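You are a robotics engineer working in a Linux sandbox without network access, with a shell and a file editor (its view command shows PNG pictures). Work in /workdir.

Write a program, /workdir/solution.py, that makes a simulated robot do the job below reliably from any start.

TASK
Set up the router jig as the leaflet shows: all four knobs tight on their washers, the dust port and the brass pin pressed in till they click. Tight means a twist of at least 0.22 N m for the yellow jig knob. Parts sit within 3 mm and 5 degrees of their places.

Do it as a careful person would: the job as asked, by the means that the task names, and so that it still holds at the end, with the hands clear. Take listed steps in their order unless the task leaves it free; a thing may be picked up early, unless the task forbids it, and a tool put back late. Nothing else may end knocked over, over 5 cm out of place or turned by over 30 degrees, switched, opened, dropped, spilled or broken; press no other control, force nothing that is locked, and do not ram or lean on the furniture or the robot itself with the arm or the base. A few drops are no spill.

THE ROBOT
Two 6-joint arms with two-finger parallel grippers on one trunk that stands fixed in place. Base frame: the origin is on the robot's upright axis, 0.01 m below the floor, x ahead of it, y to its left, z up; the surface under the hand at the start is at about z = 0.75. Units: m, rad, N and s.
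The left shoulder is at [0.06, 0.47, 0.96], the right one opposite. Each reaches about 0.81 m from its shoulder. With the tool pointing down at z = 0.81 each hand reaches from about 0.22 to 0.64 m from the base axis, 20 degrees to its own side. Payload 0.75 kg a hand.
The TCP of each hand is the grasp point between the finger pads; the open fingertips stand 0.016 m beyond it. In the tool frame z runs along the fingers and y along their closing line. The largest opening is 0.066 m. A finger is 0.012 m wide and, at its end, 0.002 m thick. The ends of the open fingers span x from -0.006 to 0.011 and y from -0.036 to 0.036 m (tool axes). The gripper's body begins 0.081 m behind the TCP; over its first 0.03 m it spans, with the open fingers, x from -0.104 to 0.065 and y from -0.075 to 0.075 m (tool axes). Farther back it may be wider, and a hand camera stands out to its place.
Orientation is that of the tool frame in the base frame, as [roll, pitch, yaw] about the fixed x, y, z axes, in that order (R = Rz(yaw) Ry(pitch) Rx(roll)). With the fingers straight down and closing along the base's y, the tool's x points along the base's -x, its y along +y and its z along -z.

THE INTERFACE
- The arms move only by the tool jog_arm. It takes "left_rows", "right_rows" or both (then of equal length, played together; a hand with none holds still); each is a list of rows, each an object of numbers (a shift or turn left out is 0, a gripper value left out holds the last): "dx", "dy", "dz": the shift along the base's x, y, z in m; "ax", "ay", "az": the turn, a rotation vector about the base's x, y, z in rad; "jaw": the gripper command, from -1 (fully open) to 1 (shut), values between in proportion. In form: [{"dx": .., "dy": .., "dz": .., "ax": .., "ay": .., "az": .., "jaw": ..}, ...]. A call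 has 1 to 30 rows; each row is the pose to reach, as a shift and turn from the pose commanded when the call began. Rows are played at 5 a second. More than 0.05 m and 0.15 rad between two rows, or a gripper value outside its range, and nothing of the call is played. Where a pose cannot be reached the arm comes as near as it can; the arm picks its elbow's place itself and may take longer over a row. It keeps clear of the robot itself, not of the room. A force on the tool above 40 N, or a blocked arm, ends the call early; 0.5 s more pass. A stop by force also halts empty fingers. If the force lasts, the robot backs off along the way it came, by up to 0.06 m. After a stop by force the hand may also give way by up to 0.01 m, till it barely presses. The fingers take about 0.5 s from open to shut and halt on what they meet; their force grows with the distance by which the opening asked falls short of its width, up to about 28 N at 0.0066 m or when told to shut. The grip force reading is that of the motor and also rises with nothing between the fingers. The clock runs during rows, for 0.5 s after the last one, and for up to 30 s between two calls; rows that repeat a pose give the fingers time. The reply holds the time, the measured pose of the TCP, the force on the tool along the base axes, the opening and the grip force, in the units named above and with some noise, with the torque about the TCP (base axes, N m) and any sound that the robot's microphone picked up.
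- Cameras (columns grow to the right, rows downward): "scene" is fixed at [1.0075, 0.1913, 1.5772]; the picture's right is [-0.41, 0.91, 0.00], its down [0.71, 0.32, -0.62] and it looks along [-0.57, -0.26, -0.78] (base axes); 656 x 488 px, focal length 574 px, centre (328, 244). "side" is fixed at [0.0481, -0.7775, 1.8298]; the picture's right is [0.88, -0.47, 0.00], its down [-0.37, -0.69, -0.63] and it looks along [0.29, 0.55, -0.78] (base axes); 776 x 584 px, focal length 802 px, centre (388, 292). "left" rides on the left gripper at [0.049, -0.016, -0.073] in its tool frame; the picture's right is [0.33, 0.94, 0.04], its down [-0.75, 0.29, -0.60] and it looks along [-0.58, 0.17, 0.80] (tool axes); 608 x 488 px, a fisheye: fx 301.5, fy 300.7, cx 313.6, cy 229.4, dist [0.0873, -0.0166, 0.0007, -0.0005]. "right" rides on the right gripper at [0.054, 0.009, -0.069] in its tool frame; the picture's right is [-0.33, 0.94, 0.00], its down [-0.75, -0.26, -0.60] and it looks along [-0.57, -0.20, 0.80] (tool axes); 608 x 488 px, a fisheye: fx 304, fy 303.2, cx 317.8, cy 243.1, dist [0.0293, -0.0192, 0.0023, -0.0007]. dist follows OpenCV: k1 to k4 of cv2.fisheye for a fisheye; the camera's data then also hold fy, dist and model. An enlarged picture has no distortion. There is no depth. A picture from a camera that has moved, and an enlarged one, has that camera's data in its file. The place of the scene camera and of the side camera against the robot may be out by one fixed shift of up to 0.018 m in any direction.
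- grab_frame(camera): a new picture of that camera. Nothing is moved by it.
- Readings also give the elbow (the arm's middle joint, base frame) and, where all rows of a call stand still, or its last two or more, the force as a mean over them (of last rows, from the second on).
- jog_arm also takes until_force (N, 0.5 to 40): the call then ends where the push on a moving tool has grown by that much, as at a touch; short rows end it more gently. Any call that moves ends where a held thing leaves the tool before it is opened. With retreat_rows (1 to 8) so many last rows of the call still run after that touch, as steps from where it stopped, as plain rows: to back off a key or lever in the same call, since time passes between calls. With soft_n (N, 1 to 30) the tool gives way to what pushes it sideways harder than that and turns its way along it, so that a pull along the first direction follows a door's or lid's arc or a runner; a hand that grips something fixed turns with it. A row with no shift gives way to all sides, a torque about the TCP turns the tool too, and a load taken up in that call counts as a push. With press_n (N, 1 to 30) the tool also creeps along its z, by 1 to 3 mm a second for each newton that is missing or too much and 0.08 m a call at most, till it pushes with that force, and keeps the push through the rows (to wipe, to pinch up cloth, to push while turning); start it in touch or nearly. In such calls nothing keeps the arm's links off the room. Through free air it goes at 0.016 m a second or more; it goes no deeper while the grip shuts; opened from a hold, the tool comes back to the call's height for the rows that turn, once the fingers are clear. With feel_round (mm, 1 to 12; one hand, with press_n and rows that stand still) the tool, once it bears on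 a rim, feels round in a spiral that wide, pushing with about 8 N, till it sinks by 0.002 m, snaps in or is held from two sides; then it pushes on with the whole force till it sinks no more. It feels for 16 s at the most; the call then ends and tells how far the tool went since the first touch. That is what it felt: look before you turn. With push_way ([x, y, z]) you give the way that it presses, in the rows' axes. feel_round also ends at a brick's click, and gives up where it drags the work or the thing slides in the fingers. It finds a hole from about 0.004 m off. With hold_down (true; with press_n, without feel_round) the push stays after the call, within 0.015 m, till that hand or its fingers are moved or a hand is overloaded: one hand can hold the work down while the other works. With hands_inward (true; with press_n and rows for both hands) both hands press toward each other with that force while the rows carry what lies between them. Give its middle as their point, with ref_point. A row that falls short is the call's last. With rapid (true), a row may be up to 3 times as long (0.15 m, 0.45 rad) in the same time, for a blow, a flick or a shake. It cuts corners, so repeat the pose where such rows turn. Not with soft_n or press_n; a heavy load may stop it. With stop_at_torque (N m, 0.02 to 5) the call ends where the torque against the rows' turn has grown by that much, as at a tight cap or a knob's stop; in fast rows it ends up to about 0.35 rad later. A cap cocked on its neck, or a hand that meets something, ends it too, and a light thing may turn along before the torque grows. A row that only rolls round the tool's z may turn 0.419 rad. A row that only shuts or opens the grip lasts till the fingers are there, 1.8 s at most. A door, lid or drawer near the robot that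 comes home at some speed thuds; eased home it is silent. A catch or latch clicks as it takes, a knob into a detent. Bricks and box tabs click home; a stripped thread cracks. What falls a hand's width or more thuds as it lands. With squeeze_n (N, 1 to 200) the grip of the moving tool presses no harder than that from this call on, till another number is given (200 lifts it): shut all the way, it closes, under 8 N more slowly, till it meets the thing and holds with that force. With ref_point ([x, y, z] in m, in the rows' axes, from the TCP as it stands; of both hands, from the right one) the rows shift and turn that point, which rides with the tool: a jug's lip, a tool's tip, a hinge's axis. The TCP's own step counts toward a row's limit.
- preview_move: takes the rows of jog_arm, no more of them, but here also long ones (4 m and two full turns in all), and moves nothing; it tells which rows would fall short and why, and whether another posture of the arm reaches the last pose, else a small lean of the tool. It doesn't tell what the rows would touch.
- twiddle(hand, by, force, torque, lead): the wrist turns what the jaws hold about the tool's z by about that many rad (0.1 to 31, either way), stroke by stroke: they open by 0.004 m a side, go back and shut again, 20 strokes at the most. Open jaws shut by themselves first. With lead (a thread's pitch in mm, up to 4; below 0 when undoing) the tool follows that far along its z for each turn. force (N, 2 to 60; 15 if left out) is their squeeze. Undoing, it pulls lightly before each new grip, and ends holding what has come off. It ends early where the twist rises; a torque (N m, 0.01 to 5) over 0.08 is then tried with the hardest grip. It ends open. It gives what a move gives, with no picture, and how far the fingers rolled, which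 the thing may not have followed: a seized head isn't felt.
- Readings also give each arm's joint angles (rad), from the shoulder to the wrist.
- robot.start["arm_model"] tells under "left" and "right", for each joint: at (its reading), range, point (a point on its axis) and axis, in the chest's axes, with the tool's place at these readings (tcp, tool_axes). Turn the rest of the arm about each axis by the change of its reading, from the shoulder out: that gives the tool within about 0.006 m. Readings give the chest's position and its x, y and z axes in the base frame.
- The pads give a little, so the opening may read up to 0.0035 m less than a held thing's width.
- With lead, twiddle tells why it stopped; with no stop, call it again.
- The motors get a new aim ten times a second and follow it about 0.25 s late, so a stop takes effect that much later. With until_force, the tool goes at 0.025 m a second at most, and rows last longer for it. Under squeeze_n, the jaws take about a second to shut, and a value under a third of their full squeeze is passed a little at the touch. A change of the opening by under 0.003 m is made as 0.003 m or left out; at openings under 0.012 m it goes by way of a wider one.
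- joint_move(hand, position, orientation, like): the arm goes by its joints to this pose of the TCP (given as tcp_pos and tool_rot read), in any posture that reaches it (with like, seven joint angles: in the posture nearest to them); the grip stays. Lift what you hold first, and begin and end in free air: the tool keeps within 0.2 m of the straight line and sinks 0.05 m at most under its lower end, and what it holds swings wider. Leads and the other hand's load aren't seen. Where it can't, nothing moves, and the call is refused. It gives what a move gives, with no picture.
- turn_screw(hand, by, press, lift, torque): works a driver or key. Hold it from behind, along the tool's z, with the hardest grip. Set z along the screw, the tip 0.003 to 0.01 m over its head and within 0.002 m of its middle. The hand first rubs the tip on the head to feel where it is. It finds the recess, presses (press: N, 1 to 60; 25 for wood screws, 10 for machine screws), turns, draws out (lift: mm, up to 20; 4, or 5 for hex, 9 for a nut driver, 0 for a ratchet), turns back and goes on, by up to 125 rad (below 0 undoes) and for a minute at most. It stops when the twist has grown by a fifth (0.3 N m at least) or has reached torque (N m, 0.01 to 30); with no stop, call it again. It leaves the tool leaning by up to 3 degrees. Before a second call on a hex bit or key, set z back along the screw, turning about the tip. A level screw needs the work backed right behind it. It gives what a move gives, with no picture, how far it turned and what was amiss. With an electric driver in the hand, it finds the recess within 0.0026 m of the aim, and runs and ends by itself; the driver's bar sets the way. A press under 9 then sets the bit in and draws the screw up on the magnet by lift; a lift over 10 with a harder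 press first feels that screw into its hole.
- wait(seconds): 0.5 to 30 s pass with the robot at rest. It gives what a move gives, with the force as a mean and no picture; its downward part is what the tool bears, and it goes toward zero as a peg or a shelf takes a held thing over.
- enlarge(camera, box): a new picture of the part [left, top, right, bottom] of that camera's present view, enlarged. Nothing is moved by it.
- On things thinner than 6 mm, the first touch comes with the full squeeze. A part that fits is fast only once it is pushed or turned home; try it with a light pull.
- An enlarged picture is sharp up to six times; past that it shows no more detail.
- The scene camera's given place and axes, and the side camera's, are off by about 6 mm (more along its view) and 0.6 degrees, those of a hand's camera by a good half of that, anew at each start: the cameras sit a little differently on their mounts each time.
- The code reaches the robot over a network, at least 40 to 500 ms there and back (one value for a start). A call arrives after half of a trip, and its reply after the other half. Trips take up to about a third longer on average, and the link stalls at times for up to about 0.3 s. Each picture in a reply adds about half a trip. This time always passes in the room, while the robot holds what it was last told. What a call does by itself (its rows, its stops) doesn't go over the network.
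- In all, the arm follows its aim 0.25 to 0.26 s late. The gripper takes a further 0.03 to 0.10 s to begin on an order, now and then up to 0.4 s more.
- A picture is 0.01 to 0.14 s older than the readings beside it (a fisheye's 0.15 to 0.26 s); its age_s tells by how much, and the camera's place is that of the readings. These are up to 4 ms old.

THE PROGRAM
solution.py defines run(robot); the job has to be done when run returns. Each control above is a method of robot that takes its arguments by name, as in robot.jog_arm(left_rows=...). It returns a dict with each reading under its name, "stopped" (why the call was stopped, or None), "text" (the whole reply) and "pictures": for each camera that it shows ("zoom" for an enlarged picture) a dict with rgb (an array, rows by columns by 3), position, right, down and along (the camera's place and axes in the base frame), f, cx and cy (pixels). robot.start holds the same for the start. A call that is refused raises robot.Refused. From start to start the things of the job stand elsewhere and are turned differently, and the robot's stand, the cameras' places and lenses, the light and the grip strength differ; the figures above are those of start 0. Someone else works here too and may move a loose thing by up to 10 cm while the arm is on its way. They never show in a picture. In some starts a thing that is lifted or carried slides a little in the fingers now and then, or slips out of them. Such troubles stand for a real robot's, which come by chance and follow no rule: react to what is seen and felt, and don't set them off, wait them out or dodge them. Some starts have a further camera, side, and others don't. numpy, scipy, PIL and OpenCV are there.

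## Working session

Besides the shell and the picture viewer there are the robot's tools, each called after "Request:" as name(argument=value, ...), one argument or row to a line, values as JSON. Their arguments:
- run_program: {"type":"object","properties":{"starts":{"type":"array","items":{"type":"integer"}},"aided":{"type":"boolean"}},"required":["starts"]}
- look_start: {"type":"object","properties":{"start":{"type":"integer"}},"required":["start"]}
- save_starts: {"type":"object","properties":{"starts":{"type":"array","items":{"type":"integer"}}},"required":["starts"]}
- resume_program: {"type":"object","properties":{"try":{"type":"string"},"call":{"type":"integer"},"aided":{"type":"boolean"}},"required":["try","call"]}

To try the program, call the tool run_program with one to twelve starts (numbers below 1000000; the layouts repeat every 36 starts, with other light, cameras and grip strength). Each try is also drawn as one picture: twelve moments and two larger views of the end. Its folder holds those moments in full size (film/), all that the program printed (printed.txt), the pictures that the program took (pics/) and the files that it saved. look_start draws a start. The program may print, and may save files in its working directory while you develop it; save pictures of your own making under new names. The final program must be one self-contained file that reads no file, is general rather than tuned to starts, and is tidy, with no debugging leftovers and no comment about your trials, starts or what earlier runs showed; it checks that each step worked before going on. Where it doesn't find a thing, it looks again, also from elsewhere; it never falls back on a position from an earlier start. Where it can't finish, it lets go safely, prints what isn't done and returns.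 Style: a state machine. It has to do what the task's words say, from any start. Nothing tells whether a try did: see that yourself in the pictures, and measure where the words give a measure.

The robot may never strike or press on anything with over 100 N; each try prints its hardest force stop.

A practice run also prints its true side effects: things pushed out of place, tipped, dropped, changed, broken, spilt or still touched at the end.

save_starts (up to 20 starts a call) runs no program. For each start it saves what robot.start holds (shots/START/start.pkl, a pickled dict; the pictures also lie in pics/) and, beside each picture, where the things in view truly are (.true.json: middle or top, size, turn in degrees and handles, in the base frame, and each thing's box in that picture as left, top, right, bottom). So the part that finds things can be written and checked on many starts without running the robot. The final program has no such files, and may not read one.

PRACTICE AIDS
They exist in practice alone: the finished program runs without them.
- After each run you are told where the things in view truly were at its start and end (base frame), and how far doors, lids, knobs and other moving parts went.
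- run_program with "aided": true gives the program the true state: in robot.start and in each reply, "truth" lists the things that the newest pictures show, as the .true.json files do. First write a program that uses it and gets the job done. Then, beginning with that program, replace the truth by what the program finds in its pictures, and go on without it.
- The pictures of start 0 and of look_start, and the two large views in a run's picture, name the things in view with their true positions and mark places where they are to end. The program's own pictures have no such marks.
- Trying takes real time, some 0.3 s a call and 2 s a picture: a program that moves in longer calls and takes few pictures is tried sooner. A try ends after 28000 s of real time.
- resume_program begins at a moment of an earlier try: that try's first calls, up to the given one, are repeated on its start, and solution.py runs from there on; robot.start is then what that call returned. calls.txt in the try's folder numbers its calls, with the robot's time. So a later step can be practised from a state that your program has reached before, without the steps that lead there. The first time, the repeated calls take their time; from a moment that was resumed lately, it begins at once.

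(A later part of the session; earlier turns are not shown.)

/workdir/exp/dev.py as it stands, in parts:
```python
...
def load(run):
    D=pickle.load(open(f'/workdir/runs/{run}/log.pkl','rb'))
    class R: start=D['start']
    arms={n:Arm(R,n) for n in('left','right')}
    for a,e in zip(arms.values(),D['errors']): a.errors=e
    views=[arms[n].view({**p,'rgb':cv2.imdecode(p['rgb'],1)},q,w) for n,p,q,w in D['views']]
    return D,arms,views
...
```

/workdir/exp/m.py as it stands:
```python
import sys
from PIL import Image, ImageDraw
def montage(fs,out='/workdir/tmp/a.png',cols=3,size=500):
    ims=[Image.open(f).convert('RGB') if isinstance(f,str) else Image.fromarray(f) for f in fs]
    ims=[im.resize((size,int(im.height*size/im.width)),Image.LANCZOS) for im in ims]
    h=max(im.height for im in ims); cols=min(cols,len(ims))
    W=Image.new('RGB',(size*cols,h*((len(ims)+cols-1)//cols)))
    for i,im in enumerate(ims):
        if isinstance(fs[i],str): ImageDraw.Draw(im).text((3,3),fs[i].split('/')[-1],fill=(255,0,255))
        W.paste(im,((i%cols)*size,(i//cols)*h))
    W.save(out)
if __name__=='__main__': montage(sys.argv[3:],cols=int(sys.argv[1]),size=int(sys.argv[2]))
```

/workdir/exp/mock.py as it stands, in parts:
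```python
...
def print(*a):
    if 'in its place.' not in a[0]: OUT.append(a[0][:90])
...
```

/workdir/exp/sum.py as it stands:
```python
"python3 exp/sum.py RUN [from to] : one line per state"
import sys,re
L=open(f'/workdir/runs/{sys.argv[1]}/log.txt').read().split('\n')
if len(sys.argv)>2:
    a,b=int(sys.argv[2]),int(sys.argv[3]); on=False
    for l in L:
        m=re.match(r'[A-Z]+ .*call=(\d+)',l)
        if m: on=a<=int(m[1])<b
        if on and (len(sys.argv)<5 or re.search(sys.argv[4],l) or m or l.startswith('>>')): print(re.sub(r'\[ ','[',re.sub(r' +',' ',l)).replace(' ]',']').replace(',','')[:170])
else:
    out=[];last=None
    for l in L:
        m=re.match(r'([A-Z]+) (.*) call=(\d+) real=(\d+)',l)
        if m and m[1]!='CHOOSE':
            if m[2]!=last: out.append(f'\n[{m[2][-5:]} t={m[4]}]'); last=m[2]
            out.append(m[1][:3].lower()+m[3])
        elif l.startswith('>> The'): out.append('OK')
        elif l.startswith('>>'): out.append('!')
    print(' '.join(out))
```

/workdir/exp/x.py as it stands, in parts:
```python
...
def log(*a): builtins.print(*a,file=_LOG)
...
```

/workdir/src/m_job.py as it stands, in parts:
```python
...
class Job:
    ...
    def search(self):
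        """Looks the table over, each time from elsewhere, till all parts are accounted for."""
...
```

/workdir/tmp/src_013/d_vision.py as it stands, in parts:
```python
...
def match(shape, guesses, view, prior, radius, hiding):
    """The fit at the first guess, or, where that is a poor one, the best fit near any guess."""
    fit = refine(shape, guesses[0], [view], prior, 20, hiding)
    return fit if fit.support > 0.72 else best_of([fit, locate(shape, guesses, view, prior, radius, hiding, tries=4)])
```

Request:
run_program(
  starts=[3,5,6,9,11,14],
  aided=true,
)

```text
start 3: the program ran to its end; ended at 1919 s after 1312 calls; force stops 0; side effects: rjig knob2 is still touched; picture: runs/014_start3/film.png
truly, at the start (base frame, m): router jig base middle [0.551, -0.02, 0.79], turned -101.0 degrees; beech jig fence middle [0.355, -0.158, 0.768], turned -82.0 degrees; red feather comb middle [0.528, 0.251, 0.757], turned 16.0 degrees; red feather comb middle [0.358, 0.294, 0.757], turned -80.0 degrees; thick nylon washer middle [0.704, -0.305, 0.744], turned -95.0 degrees; thick nylon washer middle [0.469, -0.298, 0.753], turned -164.0 degrees; thick nylon washer middle [0.503, -0.354, 0.753], turned 47.0 degrees; thick nylon washer middle [0.303, 0.003, 0.744], turned -80.0 degrees; yellow jig knob middle [0.612, -0.27, 0.76], turned 179.0 degrees; yellow jig knob middle [0.529, -0.294, 0.76], turned 45.0 degrees; yellow jig knob middle [0.587, -0.208, 0.76], turned 72.0 degrees; yellow jig knob middle [0.59, -0.363, 0.76], turned -149.0 degrees; dust port middle [0.394, 0.102, 0.763], turned -117.0 degrees; brass starting pin middle [0.322, 0.139, 0.756], turned 37.0 degrees; router jig parts board middle [0.484, -0.015, 0.75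], turned -83.0 degrees
truly, at the end (base frame, m): router jig base middle [0.44, 0.015, 0.79], turned -91.0 degrees; beech jig fence middle [0.492, 0.014, 0.792], turned -91.0 degrees; red feather comb middle [0.413, -0.048, 0.781], turned -91.0 degrees; red feather comb middle [0.416, 0.085, 0.781], turned -91.0 degrees; thick nylon washer middle [0.405, 0.065, 0.794], turned -83.0 degrees; thick nylon washer middle [0.403, -0.068, 0.794], turned 149.0 degrees; thick nylon washer middle [0.49, -0.09, 0.815], turned 90.0 degrees; thick nylon washer middle [0.494, 0.118, 0.815], turned -106.0 degrees; yellow jig knob middle [0.402, -0.068, 0.809], turned -138.0 degrees; yellow jig knob middle [0.49, -0.09, 0.83], turned 26.0 degrees; yellow jig knob middle [0.584, -0.208, 0.786], turned 72.0 degrees; yellow jig knob middle [0.494, 0.118, 0.83], turned -94.0 degrees; dust port middle [0.495, 0.014, 0.822], turned 138.0 degrees; brass starting pin middle [0.448, 0.14, 0.783], turned -175.0 degrees; router jig parts board middle [0.485, -0.015, 0.75], turned -83.0 degrees; router jig leaflet middle [0.831, -0.101, 0.878], turned -88.0 degrees
TIMEOUT
real 3000 cpu 123

start 5: the program ran to its end; ended at 2668 s after 1529 calls; force stops 0; side effects: rjig knob3 is still touched; picture: runs/014_start5/film.png
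truly, at the start (base frame, m): router jig base middle [0.585, 0.051, 0.789], turned 77.0 degrees; beech jig fence middle [0.377, -0.017, 0.767], turned 88.0 degrees; red feather comb middle [0.491, 0.383, 0.757], turned -22.0 degrees; red feather comb middle [0.392, 0.317, 0.757], turned -82.0 degrees; thick nylon washer middle [0.603, -0.207, 0.752], turned 149.0 degrees; thick nylon washer middle [0.352, -0.242, 0.752], turned 116.0 degrees; thick nylon washer middle [0.29, 0.064, 0.743], turned 16.0 degrees; thick nylon washer middle [0.581, -0.28, 0.752], turned -104.0 degrees; yellow jig knob middle [0.655, -0.166, 0.749], turned 115.0 degrees; yellow jig knob middle [0.301, -0.231, 0.75], turned -99.0 degrees; yellow jig knob middle [0.477, -0.405, 0.759], turned 35.0 degrees; yellow jig knob middle [0.423, -0.3, 0.759], turned -130.0 degrees; dust port middle [0.447, 0.186, 0.761], turned -29.0 degrees; brass starting pin middle [0.415, 0.032, 0.755], turned -61.0 degrees; router jig parts board middle [0.478, -0.02, 0.749], turned -92.0 degrees
truly, at the end (base frame, m): router jig base middle [0.42, -0.015, 0.789], turned 87.0 degrees; beech jig fence middle [0.367, -0.013, 0.791], turned 87.0 degrees; red feather comb middle [0.449, 0.048, 0.781], turned 88.0 degrees; red feather comb middle [0.442, -0.087, 0.781], turned 87.0 degrees; thick nylon washer middle [0.603, -0.207, 0.752], turned 149.0 degrees; thick nylon washer middle [0.361, -0.118, 0.815], turned 125.0 degrees; thick nylon washer middle [0.373, 0.093, 0.815], turned -34.0 degrees; thick nylon washer middle [0.453, -0.067, 0.794], turned -92.0 degrees; yellow jig knob middle [0.655, -0.166, 0.749], turned 115.0 degrees; yellow jig knob middle [0.301, -0.231, 0.75], turned -99.0 degrees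; yellow jig knob middle [0.373, 0.094, 0.83], turned -81.0 degrees; yellow jig knob middle [0.361, -0.118, 0.833], turned -167.0 degrees; dust port middle [0.364, -0.012, 0.822], turned -178.0 degrees; brass starting pin middle [0.407, -0.142, 0.782], turned -94.0 degrees; router jig parts board middle [0.479, -0.021, 0.749], turned -92.0 degrees; router jig leaflet middle [0.806, -0.188, 0.873], turned -90.0 degrees
Setback in CHECK: the comb is not in its place
Setback in CHECK: the comb is not down yet
Setback in CHECK: the comb is not down yet
Setback in CHECK: the comb is not down yet
Setback in CHECK: the comb is not down yet
Setback in CHECK: the comb is not down yet
SKIP comb
TIMEOUT
real 3008 cpu 205

start 6: the program ran to its end; ended at 1327 s after 724 calls; force stops 0; side effects: none; picture: runs/014_start6/film.png
truly, at the start (base frame, m): router jig base middle [0.513, -0.127, 0.782], turned -108.0 degrees; beech jig fence middle [0.376, 0.077, 0.76], turned -91.0 degrees; red feather comb middle [0.628, 0.251, 0.749], turned 123.0 degrees; red feather comb middle [0.511, 0.305, 0.747], turned 24.0 degrees; thick nylon washer middle [0.445, -0.485, 0.745], turned 113.0 degrees; thick nylon washer middle [0.335, -0.367, 0.745], turned -24.0 degrees; thick nylon washer middle [0.29, -0.066, 0.735], turned -154.0 degrees; thick nylon washer middle [0.535, -0.394, 0.745], turned 149.0 degrees; yellow jig knob middle [0.387, -0.294, 0.752], turned 17.0 degrees; yellow jig knob middle [0.243, -0.46, 0.742], turned -70.0 degrees; yellow jig knob middle [0.305, -0.305, 0.752], turned 151.0 degrees; yellow jig knob middle [0.36, -0.47, 0.752], turned 87.0 degrees; dust port middle [0.498, 0.223, 0.755], turned -91.0 degrees; brass starting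 pin middle [0.466, 0.075, 0.747], turned -119.0 degrees; router jig parts board middle [0.471, -0.112, 0.741], turned -97.0 degrees
truly, at the end (base frame, m): router jig base middle [0.486, -0.093, 0.782], turned -91.0 degrees; beech jig fence middle [0.54, -0.094, 0.784], turned -91.0 degrees; red feather comb middle [0.628, 0.251, 0.749], turned 123.0 degrees; red feather comb middle [0.511, 0.305, 0.747], turned 24.0 degrees; thick nylon washer middle [0.445, -0.485, 0.745], turned 113.0 degrees; thick nylon washer middle [0.335, -0.367, 0.745], turned -24.0 degrees; thick nylon washer middle [0.29, -0.066, 0.735], turned -154.0 degrees; thick nylon washer middle [0.536, -0.394, 0.745], turned 149.0 degrees; yellow jig knob middle [0.387, -0.295, 0.752], turned 17.0 degrees; yellow jig knob middle [0.243, -0.46, 0.742], turned -70.0 degrees; yellow jig knob middle [0.305, -0.305, 0.752], turned 151.0 degrees; yellow jig knob middle [0.361, -0.47, 0.752], turned 87.0 degrees; dust port middle [0.541, -0.092, 0.819], turned 159.0 degrees; brass starting pin middle [0.495, 0.035, 0.775], turned 170.0 degrees
Setback in PRESS: the dust port doesn't show in its hole
Setback in PRESS: the dust port doesn't show in its hole
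Setback in PRESS: the dust port doesn't show in its hole
Setback in PRESS: the dust port doesn't show in its hole
Setback in CHECK: the dust port is not in its place
Not done: dust port, comb, comb, washer, washer, washer, washer, knob, knob, knob, knob
real 1332 cpu 144

start 9: the program ran to its end; ended at 418 s after 229 calls; force stops 0; side effects: rjig pin is still touched; picture: runs/014_start9/film.png
truly, at the start (base frame, m): router jig base middle [0.47, 0.045, 0.789], turned -102.0 degrees; beech jig fence middle [0.286, -0.087, 0.766], turned 90.0 degrees; red feather comb middle [0.538, 0.417, 0.755], turned 122.0 degrees; red feather comb middle [0.553, 0.309, 0.755], turned -123.0 degrees; thick nylon washer middle [0.491, -0.359, 0.751], turned 130.0 degrees; thick nylon washer middle [0.307, -0.374, 0.751], turned -39.0 degrees; thick nylon washer middle [0.578, -0.055, 0.751], turned -124.0 degrees; thick nylon washer middle [0.331, -0.108, 0.751], turned -10.0 degrees; yellow jig knob middle [0.55, -0.334, 0.758], turned 131.0 degrees; yellow jig knob middle [0.607, -0.159, 0.748], turned -50.0 degrees; yellow jig knob middle [0.299, -0.279, 0.758], turned 76.0 degrees; yellow jig knob middle [0.578, -0.276, 0.758], turned -174.0 degrees; dust port middle [0.312, 0.213, 0.761], turned 177.0 degrees; brass starting pin middle [0.36, 0.253, 0.753], turned 10.0 degrees; router jig parts board middle [0.428, 0.024, 0.747], turned -90.0 degrees
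truly, at the end (base frame, m): router jig base middle [0.451, 0.04, 0.789], turned -108.0 degrees; beech jig fence middle [0.286, -0.087, 0.766], turned 90.0 degrees; red feather comb middle [0.538, 0.417, 0.755], turned 122.0 degrees; red feather comb middle [0.553, 0.309, 0.755], turned -123.0 degrees; thick nylon washer middle [0.491, -0.359, 0.751], turned 130.0 degrees; thick nylon washer middle [0.307, -0.374, 0.751], turned -39.0 degrees; thick nylon washer middle [0.578, -0.055, 0.751], turned -124.0 degrees; thick nylon washer middle [0.331, -0.108, 0.751], turned -10.0 degrees; yellow jig knob middle [0.55, -0.334, 0.758], turned 131.0 degrees; yellow jig knob middle [0.607, -0.159, 0.748], turned -50.0 degrees; yellow jig knob middle [0.299, -0.279, 0.758], turned 76.0 degrees; yellow jig knob middle [0.578, -0.276, 0.758], turned -174.0 degrees; dust port middle [0.312, 0.213, 0.761], turned 177.0 degrees; brass starting pin middle [0.355, 0.253, 1.227], turned 49.0 degrees
Setback in CARRY: there is no place for the brass pin
Setback in RECOVER: CRASH ValueError('all the input arrays must have same number of dimensions, but the array 
Setback in RECOVER: CRASH ValueError('all the input arrays must have same number of dimensions, but the array 
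Setback in RECOVER: CRASH ValueError('all the input arrays must have same number of dimensions, but the array 
Setback in RECOVER: CRASH ValueError('all the input arrays must have same number of dimensions, but the array 
Setback in RECOVER: CRASH ValueError('all the input arrays must have same number of dimensions, but the array 
Setback in RECOVER: CRASH ValueError('all the input arrays must have same number of dimensions, but the array 
Setback in RECOVER: CRASH ValueError('all the input arrays must have same number of dimensions, but the array 
Setback in RECOVER: CRASH ValueError('all the input arrays must have same number of dimensions, but the array 
Setback in RECOVER: CRASH ValueError('all the input arrays must have same number of dimensions, but the array 
Setback in RECOVER: CRASH ValueError('all the input arrays must have same number of dimensions, but the array 
Setback in RECOVER: CRASH ValueError('all the input arrays must have same number of dimensions, but the array 
Setback in RECOVER: CRASH ValueError('all the input arrays must have same number of dimensions, but the array 
Setback in FINISH: CRASH ValueError('all the input arrays must have same number of dimensions, but the array a
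Setback in FINISH: CRASH ValueError('all the input arrays must have same number of dimensions, but the array a
Setback in FINISH: CRASH ValueError('all the input arrays must have same number of dimensions, but the array a
Setback in FINISH: the left arm can't follow a straight line there
Setback in FINISH: no free way for the left arm
Not done: brass pin, fence, dust port, comb, comb, washer, washer, washer, washer, knob, knob, knob, knob
real 447 cpu 52

start 11: the program ran to its end; ended at 1242 s after 796 calls; force stops 2, the hardest at 53 N; side effects: none; picture: runs/014_start11/film.png
truly, at the start (base frame, m): router jig base middle [0.499, -0.01, 0.795], turned -86.0 degrees; beech jig fence middle [0.351, 0.0, 0.774], turned 96.0 degrees; red feather comb middle [0.419, 0.371, 0.763], turned -157.0 degrees; red feather comb middle [0.378, 0.266, 0.763], turned -99.0 degrees; thick nylon washer middle [0.582, -0.303, 0.759], turned 125.0 degrees; thick nylon washer middle [0.29, -0.299, 0.759], turned 94.0 degrees; thick nylon washer middle [0.511, -0.364, 0.759], turned 111.0 degrees; thick nylon washer middle [0.27, 0.102, 0.749], turned 139.0 degrees; yellow jig knob middle [0.548, -0.206, 0.766], turned 135.0 degrees; yellow jig knob middle [0.29, -0.376, 0.766], turned -81.0 degrees; yellow jig knob middle [0.462, -0.238, 0.766], turned -9.0 degrees; yellow jig knob middle [0.29, -0.053, 0.766], turned -6.0 degrees; dust port middle [0.319, 0.318, 0.769], turned 39.0 degrees; brass starting pin middle [0.309, 0.208, 0.761], turned -44.0 degrees; router jig parts board middle [0.44, -0.002, 0.756], turned -91.0 degrees
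truly, at the end (base frame, m): router jig base middle [0.435, 0.002, 0.795], turned -89.0 degrees; beech jig fence middle [0.487, 0.002, 0.797], turned -89.0 degrees; red feather comb middle [0.406, -0.061, 0.796], turned -80.0 degrees; red feather comb middle [0.41, -0.063, 0.814], turned -90.0 degrees; thick nylon washer middle [0.582, -0.303, 0.759], turned 125.0 degrees; thick nylon washer middle [0.291, -0.299, 0.759], turned 94.0 degrees; thick nylon washer middle [0.511, -0.364, 0.759], turned 111.0 degrees; thick nylon washer middle [0.27, 0.102, 0.749], turned 139.0 degrees; yellow jig knob middle [0.548, -0.206, 0.766], turned 135.0 degrees; yellow jig knob middle [0.291, -0.377, 0.766], turned -81.0 degrees; yellow jig knob middle [0.462, -0.238, 0.766], turned -9.0 degrees; yellow jig knob middle [0.29, -0.053, 0.766], turned -6.0 degrees; dust port middle [0.49, 0.002, 0.828], turned -173.0 degrees; brass starting pin middle [0.439, 0.127, 0.788], turned 50.0 degrees
Setback in CHECK: the comb is not in its place
Setback in CHECK: the comb is not in its place
Not done: comb, comb, washer, washer, washer, washer, knob, knob, knob, knob
real 1350 cpu 109

start 14: the program ran to its end; ended at 1802 s after 949 calls; force stops 3, the hardest at 50 N; side effects: none; picture: runs/014_start14/film.png
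truly, at the start (base frame, m): router jig base middle [0.509, 0.023, 0.79], turned -89.0 degrees; beech jig fence middle [0.348, -0.034, 0.767], turned -94.0 degrees; red feather comb middle [0.539, 0.315, 0.757], turned 110.0 degrees; red feather comb middle [0.372, 0.285, 0.757], turned -21.0 degrees; thick nylon washer middle [0.526, -0.389, 0.753], turned 167.0 degrees; thick nylon washer middle [0.457, -0.311, 0.753], turned -5.0 degrees; thick nylon washer middle [0.576, -0.341, 0.753], turned 122.0 degrees; thick nylon washer middle [0.461, -0.369, 0.753], turned 45.0 degrees; yellow jig knob middle [0.598, -0.214, 0.759], turned 124.0 degrees; yellow jig knob middle [0.312, -0.317, 0.759], turned 107.0 degrees; yellow jig knob middle [0.354, -0.282, 0.759], turned -159.0 degrees; yellow jig knob middle [0.367, -0.368, 0.759], turned -16.0 degrees; dust port middle [0.308, 0.21, 0.763], turned -67.0 degrees; brass starting pin middle [0.291, 0.283, 0.755], turned 30.0 degrees; router jig parts board middle [0.439, 0.002, 0.749], turned -89.0 degrees; router jig leaflet middle [0.776, -0.184, 0.868], turned -91.0 degrees
truly, at the end (base frame, m): router jig base middle [0.431, 0.02, 0.79], turned -97.0 degrees; beech jig fence middle [0.484, 0.014, 0.791], turned -97.0 degrees; red feather comb middle [0.401, -0.044, 0.79], turned -106.0 degrees; red feather comb middle [0.398, -0.041, 0.807], turned -96.0 degrees; thick nylon washer middle [0.526, -0.389, 0.753], turned 167.0 degrees; thick nylon washer middle [0.457, -0.312, 0.753], turned -5.0 degrees; thick nylon washer middle [0.576, -0.342, 0.753], turned 122.0 degrees; thick nylon washer middle [0.462, -0.37, 0.753], turned 45.0 degrees; yellow jig knob middle [0.598, -0.214, 0.759], turned 124.0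 degrees; yellow jig knob middle [0.312, -0.317, 0.759], turned 107.0 degrees; yellow jig knob middle [0.354, -0.282, 0.759], turned -159.0 degrees; yellow jig knob middle [0.367, -0.368, 0.759], turned -16.0 degrees; dust port middle [0.487, 0.013, 0.822], turned 135.0 degrees; brass starting pin middle [0.451, 0.145, 0.783], turned 67.0 degrees
Setback in TAKE: the fingers missed the comb
Setback in CHECK: the base is not where it was
Setback in CHECK: the comb is not in its place
Setback in TAKE: the comb doesn't show in the fingers
Setback in TAKE: the comb is not where it was
Setback in CHECK: the base is not where it was
SKIP comb
Not done: comb, washer, washer, washer, knob, knob, knob
real 1795 cpu 166
```

```bash
cd /workdir; cat tmp/mock0.txt | cut -c1-150; for s in 3 5 11 14; do python3 exp/sum.py 014_start$s | cut -c1-300; done
```

```text
0 takes=9 pulls=1 18s ['Setback in CHOOSE: there is no way to bring the washer to its place', 'Not done: washer, knob, knob, knob, knob'] 
1 takes=4 pulls=2 15s ['Setback in CHOOSE: there is no way to bring the brass pin to its place', 'Not done: brass pin, fence, dust port, comb, comb, w
2 takes=6 pulls=2 6s ['Setback in CHOOSE: there is no way to bring the comb to its place', 'Not done: comb, washer, washer, washer, washer, knob, knob
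3 takes=16 pulls=3 12s ['The jig is set up.'] 
4 takes=16 pulls=3 12s ['The jig is set up.'] 
5 takes=15 pulls=3 10s ['The jig is set up.'] 
6 takes=16 pulls=2 8s ['The jig is set up.'] 
7 takes=15 pulls=2 12s ['The jig is set up.'] 
8 takes=4 pulls=4 9s ['Setback in CHOOSE: there is no way to bring the comb to its place', 'Not done: comb, washer, washer, washer, washer, knob, knob
9 takes=16 pulls=2 51s ['The jig is set up.'] 
10 takes=None pulls=2 6s ['Setback in CHOOSE: there is no way to bring the brass pin to its place', 'Not done: brass pin, fence, dust port, comb, comb
11 takes=16 pulls=2 16s ['The jig is set up.'] 
12 takes=16 pulls=2 15s ['The jig is set up.'] 
13 takes=16 pulls=2 8s ['The jig is set up.'] 
14 takes=16 pulls=2 50s ['The jig is set up.'] 
15 takes=14 pulls=2 10s ['The jig is set up.'] 
16 takes=8 pulls=2 58s ['Setback in CHOOSE: there is no way to bring the washer to its place', 'Setback in CHOOSE: there is no way to bring the washer
17 takes=15 pulls=2 14s ['The jig is set up.'] 
18 takes=3 pulls=1 10s ['Setback in CHOOSE: there is no way to bring the brass pin to its place', 'Not done: brass pin, fence, dust port, comb, comb, 
19 takes=15 pulls=2 14s ['The jig is set up.'] 
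20 takes=17 pulls=2 15s ['The jig is set up.'] 
21 takes=8 pulls=2 16s ['Setback in CHOOSE: there is no way to bring the comb to its place', 'Not done: comb, washer, washer, washer, washer, knob, kn
22 takes=2 pulls=3 10s ['Setback in CHOOSE: there is no way to bring the brass pin to its place', 'Not done: brass pin, fence, dust port, comb, comb, 
23 takes=13 pulls=2 9s ['The jig is set up.'] 
24 takes=15 pulls=2 10s ['The jig is set up.'] 
25 takes=17 pulls=3 42s ['Setback in CHOOSE: there is no way to bring the knob to its place', 'Not done: knob'] 
26 takes=6 pulls=2 6s ['Setback in CHOOSE: there is no way to bring the comb to its place', 'Not done: comb, washer, washer, washer, washer, knob, kno
27 takes=5 pulls=3 7s ['Setback in CHOOSE: there is no way to bring the comb to its place', 'Not done: comb, washer, washer, washer, washer, knob, kno
28 takes=15 pulls=1 40s ['The jig is set up.'] 
29 takes=14 pulls=3 8s ['The jig is set up.'] 
30 takes=14 pulls=2 6s ['The jig is set up.'] 
31 takes=13 pulls=2 6s ['The jig is set up.'] 
32 takes=19 pulls=2 45s ['The jig is set up.'] 
33 takes=16 pulls=2 45s ['The jig is set up.'] 
34 takes=15 pulls=1 5s ['The jig is set up.'] 
35 takes=15 pulls=2 7s ['The jig is set up.'] 

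[ t=0] cal0 sea105 
[s pin t=373] pul195 tak216 car233 che249 pre251 che278 OK 
[fence t=495] tak280 car294 che329 OK 
[ port t=580] tak331 car347 pul355 tak376 car385 tak394 car407 che456 pre458 che492 OK 
[comb t=890] tak494 car510 tak519 car530 che567 OK tak569 car585 che599 OK 
[asher t=1044] tak601 car614 che636 OK tak638 car657 che705 OK tak707 car721 che754 OK tak756 car767 che797 OK 
[knob t=1358] tak799 car810 che841 tig843 che957 OK tak959 car972 che1008 tig1010 che1138 OK tak1140 car1155 che1170 tig1172 che1297 OK tak1299 !

[ t=0] cal0 sea101 
[s pin t=291] pul145 tak169 car183 tak192 car201 tak211 car224 che244 pre246 che268 OK 
[fence t=509] tak270 car280 che313 OK 
[ port t=589] tak315 car327 che341 pre343 che369 OK 
[comb t=681] pul371 pul393 tak423 car439 che466 ! rec480 sea485 tak574 car586 che613 ! rec615 sea620 tak700 car713 che739 ! rec741 sea746 tak823 car837 che859 ! rec861 sea866 tak943 car956 che977 ! rec979 sea984 tak1061 car1074 che1100 ! rec1102 ! sea1107 tak1184 car1198 che1219 OK 
[asher t=2217] tak1221 car1234 che1258 OK tak1260 car1274 che1295 OK tak1297 car1309 che1322 OK 
[knob t=2393] tak1324 car1335 che1356 tig1358 che1453 OK tak1455 car1470 che1481 tig1483 !

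[ t=0] cal0 sea109 
[s pin t=321] pul157 tak188 car199 tak208 car223 che330 pre332 che354 OK 
[fence t=610] tak356 car367 che383 OK 
[ port t=658] tak385 car397 che412 pre414 che440 OK 
[comb t=753] pul442 tak468 car480 che501 ! rec515 sea520 tak616 car628 che677 ! rec691 sea696 fin792 !

[ t=0] cal0 sea107 
[s pin t=369] pul173 tak196 car205 tak215 car225 che241 pre243 che270 OK 
[fence t=526] tak272 car281 che310 OK 
[ port t=600] tak312 car323 tak333 car342 che365 pre367 che390 OK 
[comb t=735] pul392 tak421 ! rec437 sea444 tak444 car458 che484 ! rec485 sea490 che490 ! rec504 sea509 tak604 ! rec619 sea633 tak721 ! rec726 sea731 tak809 car823 che852 ! rec853 ! sea858 fin944 !
```

```bash
cd /workdir && python3 exp/sum.py 014_start5 423 470 'plan|dest|offset|trim|inspect|comb' | cut -c1-110;  python3 exp/sum.py 014_start5 586 615 'plan|dest|offset|trim|inspect' | cut -c1-110; python3 exp/sum.py 014_start11 468 502 'plan|dest|offset|trim|inspect|comb' | cut -c1-110; python3 exp/sum.py 014_start14 421 490 'plan|dest|offset|trim|inspect|comb|jog' | cut -c1-110
```

```text
CHOOSE comb call=423 real=763 cpu=55
 plan comb seat left 0.3 at [507.8 365.2 747.] lean 10 open 63
TAKE comb call=423 real=763 cpu=55
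 #65 comb sup=0.86/0.79 n=483 d=[-2.1 0.6 -2.5] [-11. 5. -4.]
 trim [0.7 -0.7 -0.6] [-5. -3. 1.] call 436
 #66 comb sup=0.86/0.82 n=456 d=[-1. 1.1 -0.] [3. 5. 1.]
CARRY comb call=439 real=785 cpu=55
 dest True [459.2 70.6 770.3] lean 10 cam 0.2
 #67 comb sup=0.85/0.80 n=453 d=[-0. 0. 0.] [-2. -2. 0.]
 #69 comb sup=0.84/0.77 n=334 d=[0. -0. -0.] [-1. -2. -1.]
 offset [0.6 0.9 46.3] tilt 4 F [3.2 -2.3 1.7]
 trim [-0.8 0.1 -0.2] [1. 3. -3.] call 456
 #70 comb sup=0.85/0.78 n=334 d=[-0. 0. 0.] [2. 1. 1.]
 offset [0.3 -0.4 31.4] tilt 4 F [2.6 -3.0 2.3]
 #71 comb sup=0.86/0.82 n=326 d=[-0.4 1.6 2.2] [71. -16. 24.]
 offset [0.2 -0.7 23.3] tilt 58 F [-12.2 12.6 24.7]
 #72 comb sup=0.87/0.83 n=353 d=[-0.6 3.5 5.7] [110. -42. 38.]
 offset [0.7 -0.6 23.5] tilt 98 F [-8.5 8.3 27.7]
 #73 comb sup=0.87/0.81 n=358 d=[-0.1 2.7 5.5] [97. -67. 23.]
 offset [0.7 -0.5 23.5] tilt 105 F [-11.7 12.6 26.4]
CHECK comb call=466 real=851 cpu=57
 #75 inspect False sup=0.47 n=581 [-0.5 0.3 17.3] tilt 10
 #77 inspect False sup=0.33 n=565 [0.3 -0.2 11.] tilt 7
 #79 inspect False sup=0.40 n=536 [-0.5 -0. 12.8] tilt 6
 #81 inspect False sup=0.20 n=578 [0.1 -0.1 14.2] tilt 7
>> Setback in CHECK: the comb is not in its place
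CARRY comb call=586 real=1056 cpu=84
 dest True [458.5 69.4 770.3] lean 10 cam 0.2
 offset [0.1 0.2 45.8] tilt 8 F [2.9 -2.0 3.1]
 trim [1.9 -0.4 -0.5] [-1. -9. -4.] call 603
 offset [-0.2 0.7 32.9] tilt 1 F [3.7 -2.9 3.4]
 offset [-0.3 -0.5 17.3] tilt 3 F [-10.4 12.8 25.6]
 offset [-0.3 -0.5 17.2] tilt 1 F [-6.4 9.6 31.7]
 offset [-0.3 -0.5 17.3] tilt 1 F [-8.9 12.5 30.1]
CHECK comb call=613 real=1119 cpu=85
 #95 inspect True sup=0.83 n=576 [-0.2 -0.4 17.2] tilt 6
>> Setback in CHECK: the comb is not down yet
CHOOSE comb call=468 real=793 cpu=59
 plan comb seat left 1.1 at [404. 372.7 755.2] lean 25 open 62
TAKE comb call=468 real=793 cpu=59
 #72 comb sup=0.82/0.69 n=577 d=[-2. -0.4 -3.7] [-12. 1. -2.]
 trim [-0. 0.2 0.1] [1. 1. 2.] call 477
 #73 comb sup=0.82/0.75 n=555 d=[-0.2 -0.1 0.1] [2. -1. -3.]
CARRY comb call=480 real=815 cpu=59
 dest True [399.6 -83.2 778.3] lean 25 cam 0.4
 #74 comb sup=0.81/0.76 n=551 d=[-0. 0. 0.1] [-2. -0. -0.]
 #76 comb sup=0.82/0.78 n=344 d=[-0. -0. -0.1] [-1. -1. -0.]
 offset [-0.4 0.7 46.4] tilt 6 F [2.8 -3.0 2.7]
 trim [-0.1 0.1 -0.9] [2. -4. -0.] call 493
 #77 comb sup=0.83/0.78 n=343 d=[-0. 0. -0.] [1. 1. 0.]
 offset [0.1 -0.1 33.1] tilt 6 F [2.7 -2.9 2.7]
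 #78 comb sup=0.82/0.78 n=340 d=[-0.4 0.1 2.6] [-90. 1. -18.]
 offset [0.9 0.5 22.5] tilt 106 F [-8.9 15.7 21.6]
CHECK comb call=501 real=860 cpu=60
 #80 inspect False sup=0.40 n=694 [-0.2 -0.1 17.7] tilt 6
 #82 inspect False sup=0.30 n=526 [-0. 0.3 12.9] tilt 10
 #84 inspect False sup=0.51 n=469 [-0.8 -0.2 14.7] tilt 4
 #86 inspect False sup=0.51 n=470 [-0.9 -0.2 14.7] tilt 6
>> Setback in CHECK: the comb is not in its place
CHOOSE comb call=421 real=804 cpu=56
 plan comb seat left 2.8 at [392.9 266.5 746.2] lean 16 open 63
TAKE comb call=421 real=804 cpu=56
 #59 comb sup=0.90/0.86 n=431 d=[-1.4 0.3 -1.5] [-1. 3. -3.]
 trim [0.8 0.6 4.4] [-7. -3. 24.] call 435
 jog436 q6=0.76 w=59.0 g=0.1 F [0.5 -0.9 0.3] M [-0.07 0.0 0.04] ['stopped in row 1 (left hand): the force on 
>> Setback in TAKE: the fingers missed the comb
RECOVER comb call=437 real=835 cpu=56
SEARCH comb call=444 real=846 cpu=57
CHOOSE comb call=444 real=846 cpu=57
 plan comb seat left 3.6 at [543.9 338.3 746.2] lean 21 open 63
TAKE comb call=444 real=846 cpu=57
 #61 comb sup=0.90/0.87 n=426 d=[1.7 -2.5 -2.3] [1. 2. 0.]
 trim [0.6 0.2 2.] [5. -2. -5.] call 455
 jog456 q6=2.35 w=52.0 g=23.9 F [4.1 -1.4 4.1] M [0.1 -0.19 -0.03] []
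 #62 comb sup=0.89/0.89 n=454 d=[0.7 0.3 0.9] [9. -105. 5.]
CARRY comb call=458 real=874 cpu=58
 dest True [389. -60.6 770.4] lean 23 cam -0.4
 #63 comb sup=0.91/0.88 n=450 d=[-0.1 -0. -0.1] [2. 2. -1.]
 #65 comb sup=0.92/0.89 n=336 d=[0. -0. 0.] [-2. -2. 0.]
 offset [0.7 1.1 48.6] tilt 12 F [1.4 -1.2 1.7]
 trim [0.4 0.5 -1.3] [-1. 1. 1.] call 476
 #66 comb sup=0.91/0.87 n=335 d=[0. 0. 0.1] [-3. -0. -1.]
 offset [0.8 -0.9 32.4] tilt 11 F [-0.9 1.4 2.4]
 #67 comb sup=0.89/0.87 n=350 d=[-0.6 1.6 3.9] [-84. 0. -42.]
 offset [0.7 0.4 23.] tilt 114 F [-5.8 11.2 21.7]
 jog481 q6=-0.81 w=52.0 g=23.8 F [3.6 -3.9 6.9] M [0.25 0.14 -0.16] ['stopped in row 9 (left hand): the force 
CHECK comb call=484 real=929 cpu=59
>> Setback in CHECK: the base is not where it was
RECOVER comb call=485 real=931 cpu=60
```

```bash
cd /workdir && python3 exp/sum.py 014_start9 150 200 'plan|dest|offset|trim|inspect|#|jog|mover|base now' | cut -c1-130 | head -20; grep -m1 -B8 ValueError runs/014_start9/log.txt | cut -c1-150; grep inspect runs/014_start6/log.txt | cut -c1-100;  python3 exp/m.py 4 390 $(grep inspect runs/014_start6/log.txt | sed -n '4,6p;15p' | grep -o '#[0-9]*' | tr -d '#' | xargs printf 'runs/014_start6/see%03d.jpg ') runs/014_start5/see0{75,79}.jpg runs/014_start11/see080.jpg runs/014_start14/see059.jpg
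```

```text
CHOOSE call=161 real=336 cpu=44
 mover from [468.5 47. -101.8] [((88 -38) [450.0 42.0 -107.0])] []
PULL brass pin call=161 real=339 cpu=46
 #17 jig sup=0.93/0.90 n=349 d=[0.2 -1. -1.] [3. 2. 0.]
 trim [-0.5 1.8 0.7] [3. -3. -1.] call 173
 jog174 q6=-0.85 w=7.4 g=32.7 F [-5.2 -6.3 -1.9] M [0.12 -0.09 -0.01] []
 #18 jig sup=0.95/0.88 n=359 d=[1.1 1.2 -0.] [1. 0. -24.]
 base now [450.2 42.7 -108.3]
CHOOSE brass pin call=186 real=375 cpu=46
 plan brass pin seat left 4.5 at [365.3 262.5 752.3] lean 34 open 25
TAKE brass pin call=186 real=375 cpu=46
 #19 brass pin sup=0.86/0.74 n=179 d=[-0.6 0.8 -0.8] [18. 5. -3.]
 trim [0.6 -0.1 -0.3] [3. -2. 2.] call 194
 jog195 q6=2.39 w=12.3 g=32.4 F [-3.8 6.3 3.4] M [0.16 -0.04 -0.02] []
 #20 brass pin sup=0.88/0.85 n=75 d=[1.1 -4.1 5.9] [112. -145. -106.]
CARRY brass pin call=197 real=391 cpu=47
 dest NONE
>> Setback in CARRY: there is no place for the brass pin
RECOVER brass pin call=197 real=392 cpu=47
 #21 brass pin sup=0.91/0.84 n=67 d=[0.1 0.4 -0.1] [-15. -22. 0.]
  File "solution.py", line 2302, in lay_down
    hands.put(*(destination[:2] if destination else planner.dump(hands.arm, hands.grasp)))
                                                    ~~~~~~~~~~~~^^^^^^^^^^^^^^^^^^^^^^^^
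  File "solution.py", line 1514, in dump
    poses = np.concatenate([lying(shape, (tools @ inv(grasp))[:, :3, :3], np.r_[spot[:2], self.site.board[2, 3]])
                                                                          ~~~~~^^^^^^^^^^^^^^^^^^^^^^^^^^^^^^^^^
    res = self.concatenate(tuple(objs), axis=axis)
ValueError: all the input arrays must have same number of dimensions, but the array at index 0 has 2 dimension(s) and the array at index 1 has 1 dimen
   #30 inspect True sup=0.89 n=162 [ 0.1 -0.2  7.9] tilt 2
   #32 inspect True sup=0.88 n=149 [0.1 0.3 7.1] tilt 8
   #34 inspect True sup=0.84 n=117 [ 0.1  0.1 -0. ] tilt 11
   #46 inspect True sup=0.84 n=439 [0.3 0.1 0.1] tilt 11
   #56 inspect True sup=0.76 n=228 [ 0.4 -0.3  5.6] tilt 22
   #58 inspect False sup=0.51 n=298 [-0.1 -0.8  4.4] tilt 16
   #61 inspect True sup=0.71 n=155 [-0.1  0.3  3.8] tilt 45
   #63 inspect False sup=0.53 n=301 [-0.8 -0.5  6.4] tilt 9
   #66 inspect True sup=0.58 n=135 [-0.5 -0.4  5.2] tilt 6
   #68 inspect False sup=0.35 n=301 [ 0.2 -0.5  4.2] tilt 24
   #71 inspect True sup=0.57 n=138 [-0.6 -0.3  5. ] tilt 8
   #73 inspect False sup=0.54 n=300 [-0.7 -0.5  6. ] tilt 5
   #76 inspect True sup=0.57 n=122 [-0.6 -0.4  5.2] tilt 6
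   #78 inspect True sup=0.56 n=303 [-0.7 -0.5  6.2] tilt 5
   #80 inspect False sup=0.41 n=311 [-0.2 -0.  11.4] tilt 19
   #82 inspect False sup=0.31 n=289 [-0.7 -0.4 10.3] tilt 3
   #84 inspect False sup=0.44 n=271 [ 0.4 -0.5  0.8] tilt 14
   #86 inspect False sup=0.24 n=282 [-0.2 -0.4  4. ] tilt 10
```

View /workdir/tmp/a.png

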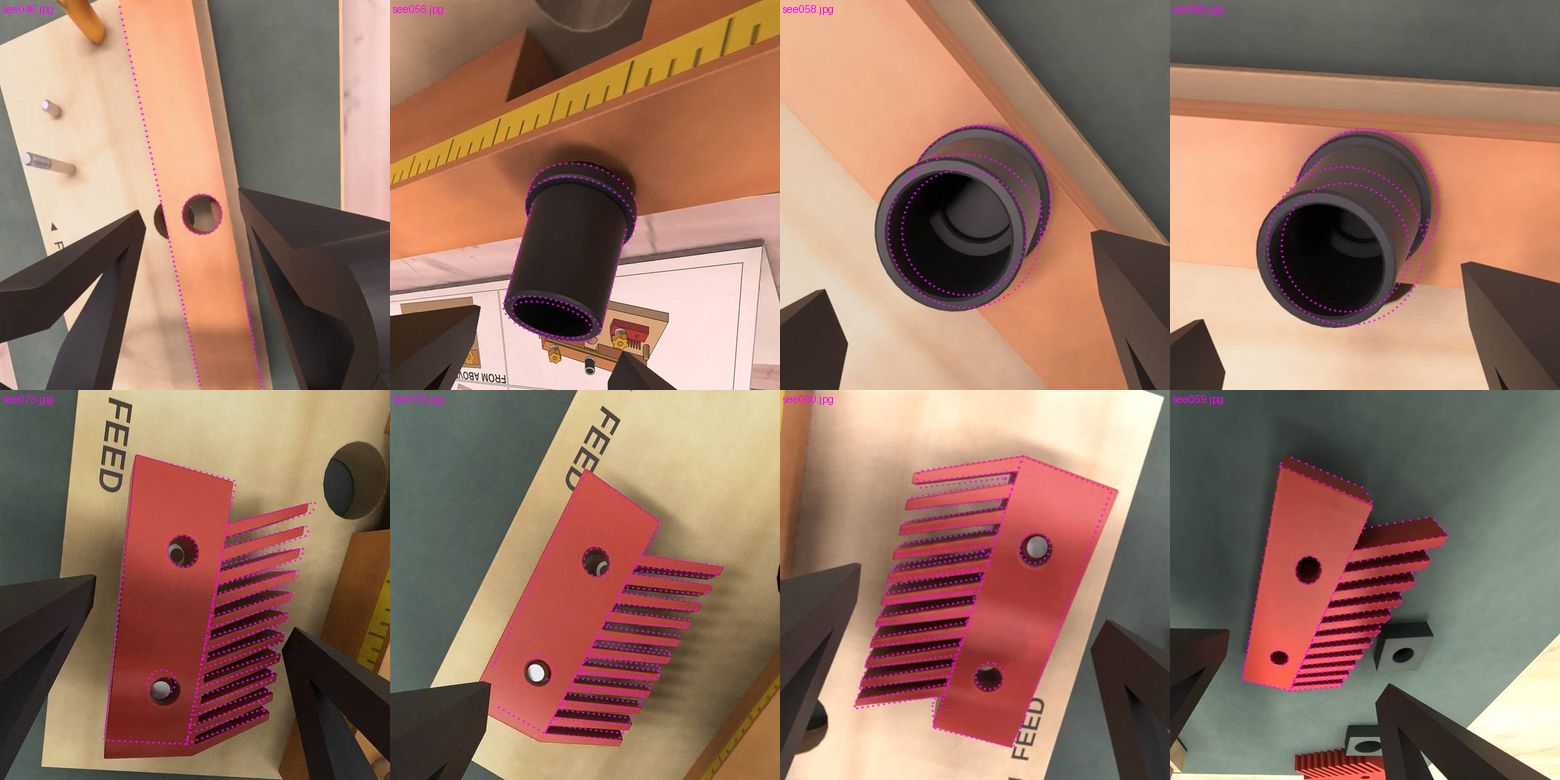

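```bash
cd /workdir && cat > exp/ins.py <<'E'
"python3 exp/ins.py RUNPREFIX : offsets seen in each insertion"
import sys,re,glob
for f in sorted(glob.glob(f'/workdir/runs/{sys.argv[1]}*/log.txt')):
    print(f.split('/')[-2]); cur=None
    for l in open(f):
        m=re.match(r'([A-Z]+) (.*) call=(\d+)',l)
        if m:
            if cur and len(cur)>2 and (len(sys.argv)<3 or re.search(sys.argv[2],cur[0])): print('  ',*cur,f'({int(m[3])-c0})')
            cur=[m[2][-5:]+m[3]] if m[1]=='CARRY' else None; c0=int(m[3])
        elif cur and 'dest True' in l: cur.append('L'+l.split('lean')[1].split()[0])
        elif cur and l.startswith('    offset'):
            x,y,z=map(float,l.split('[')[1].split(']')[0].split()); cur.append(f'{z:.0f}/{(x*x+y*y)**.5:.1f}')
E
python3 exp/ins.py 014_start3; python3 exp/ins.py 014_start1; python3 exp/sum.py 014_start3 843 959 'jog.*stop_at|inspect' | cut -c1-120 | tail -9; python3 - <<'E'
import pickle,numpy as np
for run,ends in (('014_start3',(957,1138,1297)),('014_start5',(1453,))):
    C=pickle.load(open(f'/workdir/runs/{run}/log.pkl','rb'))['calls']
    for e in ends:
        cs=[c for c in C if e-34<c[0]<e]; i=max(k for k,c in enumerate(cs) if c[8]); q0=cs[i][4][5]
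        print(' '.join(f'{abs(c[4][5]-q0)*1e3:.0f}:{c[6][2]:.2f}/{c[7]*1e3:.1f}' for c in cs[i:]))
E
python3 exp/m.py 4 390 runs/014_start9/see0{19,20,21}.jpg runs/014_start11/see03{0,4}.jpg
```

```text
014_start3
   s pin233 L52 19/0.4 8/1.2 8/0.5 (16)
   fence294 L30 59/2.3 59/2.5 58/1.1 56/0.6 49/0.4 2/0.7 0/0.9 (35)
    port407 L50 18/0.8 8/0.2 7/0.4 16/1.0 8/0.3 7/0.3 14/0.6 8/0.2 6/0.4 (49)
   comb530 L25 47/0.7 37/2.4 42/1.7 34/0.2 0/0.4 (37)
   comb585 L0 45/1.3 30/0.8 -0/0.3 (14)
   asher614 L5 29/0.1 15/0.4 1/1.4 (22)
   asher657 L5 33/0.4 21/2.2 24/2.1 20/4.3 26/0.8 16/0.6 3/1.5 4/1.5 4/1.5 (48)
   asher721 L0 28/1.0 19/1.9 24/2.4 17/1.2 14/0.1 0/0.9 (33)
   asher767 L35 24/0.3 19/2.0 19/2.5 26/2.7 16/1.7 4/1.0 0/0.5 (30)
   knob810 L6 15/1.4 11/2.3 15/2.7 11/2.0 17/1.6 6/0.9 (31)
   knob972 L44 18/1.5 12/2.5 20/0.6 11/0.5 7/0.9 (36)
   knob1155 L10 20/1.2 7/0.9 (15)
014_start11
   s pin223 L55 17/1.9 10/2.3 14/0.6 10/1.0 13/1.2 8/2.3 7/2.5 14/2.0 10/2.2 15/1.6 10/1.8 14/1.5 10/3.6 14/1.3 10/2.7 15/1.6 8/1.9 7/2.2 (107)
   fence367 L15 62/1.1 51/1.1 -0/0.4 (16)
    port397 L54 17/1.0 7/1.3 7/1.2 (15)
   comb480 L25 46/0.8 33/0.1 22/1.0 (21)
   comb628 L25 45/1.1 39/1.7 46/0.4 39/2.4 41/2.6 36/1.4 44/0.4 36/1.3 29/0.6 26/0.8 24/0.7 (49)
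014_start14
   s pin225 L43 15/0.6 8/0.7 5/0.8 (16)
   fence281 L25 67/0.9 59/1.5 58/1.2 49/1.2 0/0.7 (29)
    port342 L50 18/0.0 8/0.2 6/0.3 (23)
   comb458 L23 49/1.3 32/1.2 23/0.8 (26)
   comb823 L16 45/0.6 35/0.8 32/0.3 24/0.4 24/0.6 24/0.9 (29)
 #177 inspect True sup=0.77 n=394 [0.2 -0.1 1.7] tilt 9
 jog927 {'stop_at_torque': 0.44} q6=-0.46 w=33.4 g=28.3 F [-1.8 -0.7 3.1] M [-0.35 0.09 0.06] []
 jog928 {'stop_at_torque': 0.2} q6=1.55 w=33.4 g=27.5 F [7.7 6.1 8.1] M [-0.32 0.44 0.09] []
 jog929 {'stop_at_torque': 0.2} q6=2.70 w=33.4 g=28.3 F [3.2 2.2 6.1] M [-0.06 0.19 0.05] []
 #179 inspect True sup=0.78 n=390 [0.1 0. 0.5] tilt 8
 jog941 {'stop_at_torque': 0.2} q6=-0.88 w=33.4 g=27.8 F [12.8 11.0 6.6] M [-0.39 0.44 -0.1] ['stopped in row 25 (right 
CHECK knob call=957 real=1851 cpu=102
 #181 inspect True sup=0.72 n=393 [0.2 0.1 -0.8] tilt 18
>> The knob is in its place.
0:-0.10/33.4 12:0.35/33.4 16:0.32/33.4 30:0.31/33.4 40:0.38/33.4 47:0.37/33.4 57:0.37/33.4 64:0.41/33.4 73:0.42/33.4 75:0.38/33.4 84:0.40/33.4 91:0.41/33.4 94:0.41/33.4 96:-0.03/33.4 96:-0.01/58.4
0:-0.25/33.4 16:0.28/33.4 28:0.30/33.4 37:0.34/33.4 48:0.34/33.4 58:0.38/33.4 65:0.39/33.4 69:0.32/33.4 81:0.35/33.4 88:0.45/33.4 91:0.40/33.4 96:0.40/33.4 100:0.44/33.4 102:0.01/33.4 102:0.01/58.4
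0:-0.23/33.4 16:0.29/33.4 28:0.28/33.4 38:0.33/33.4 45:0.35/33.4 54:0.33/33.4 65:0.38/33.4 70:0.37/33.4 77:0.36/33.4 84:0.41/33.4 91:0.43/33.4 98:0.41/33.4 101:0.40/33.4 112:0.42/33.4 113:0.04/33.4 113:0.04/58.4
0:-0.30/33.8 8:0.37/33.8 20:0.40/33.8 31:0.39/33.8 34:0.35/33.8 43:0.42/33.8 62:0.40/33.8 64:0.39/33.8 66:0.39/33.8 75:0.46/33.8 76:0.42/33.8 83:0.42/33.8 85:0.04/33.8 85:-0.02/58.0
```

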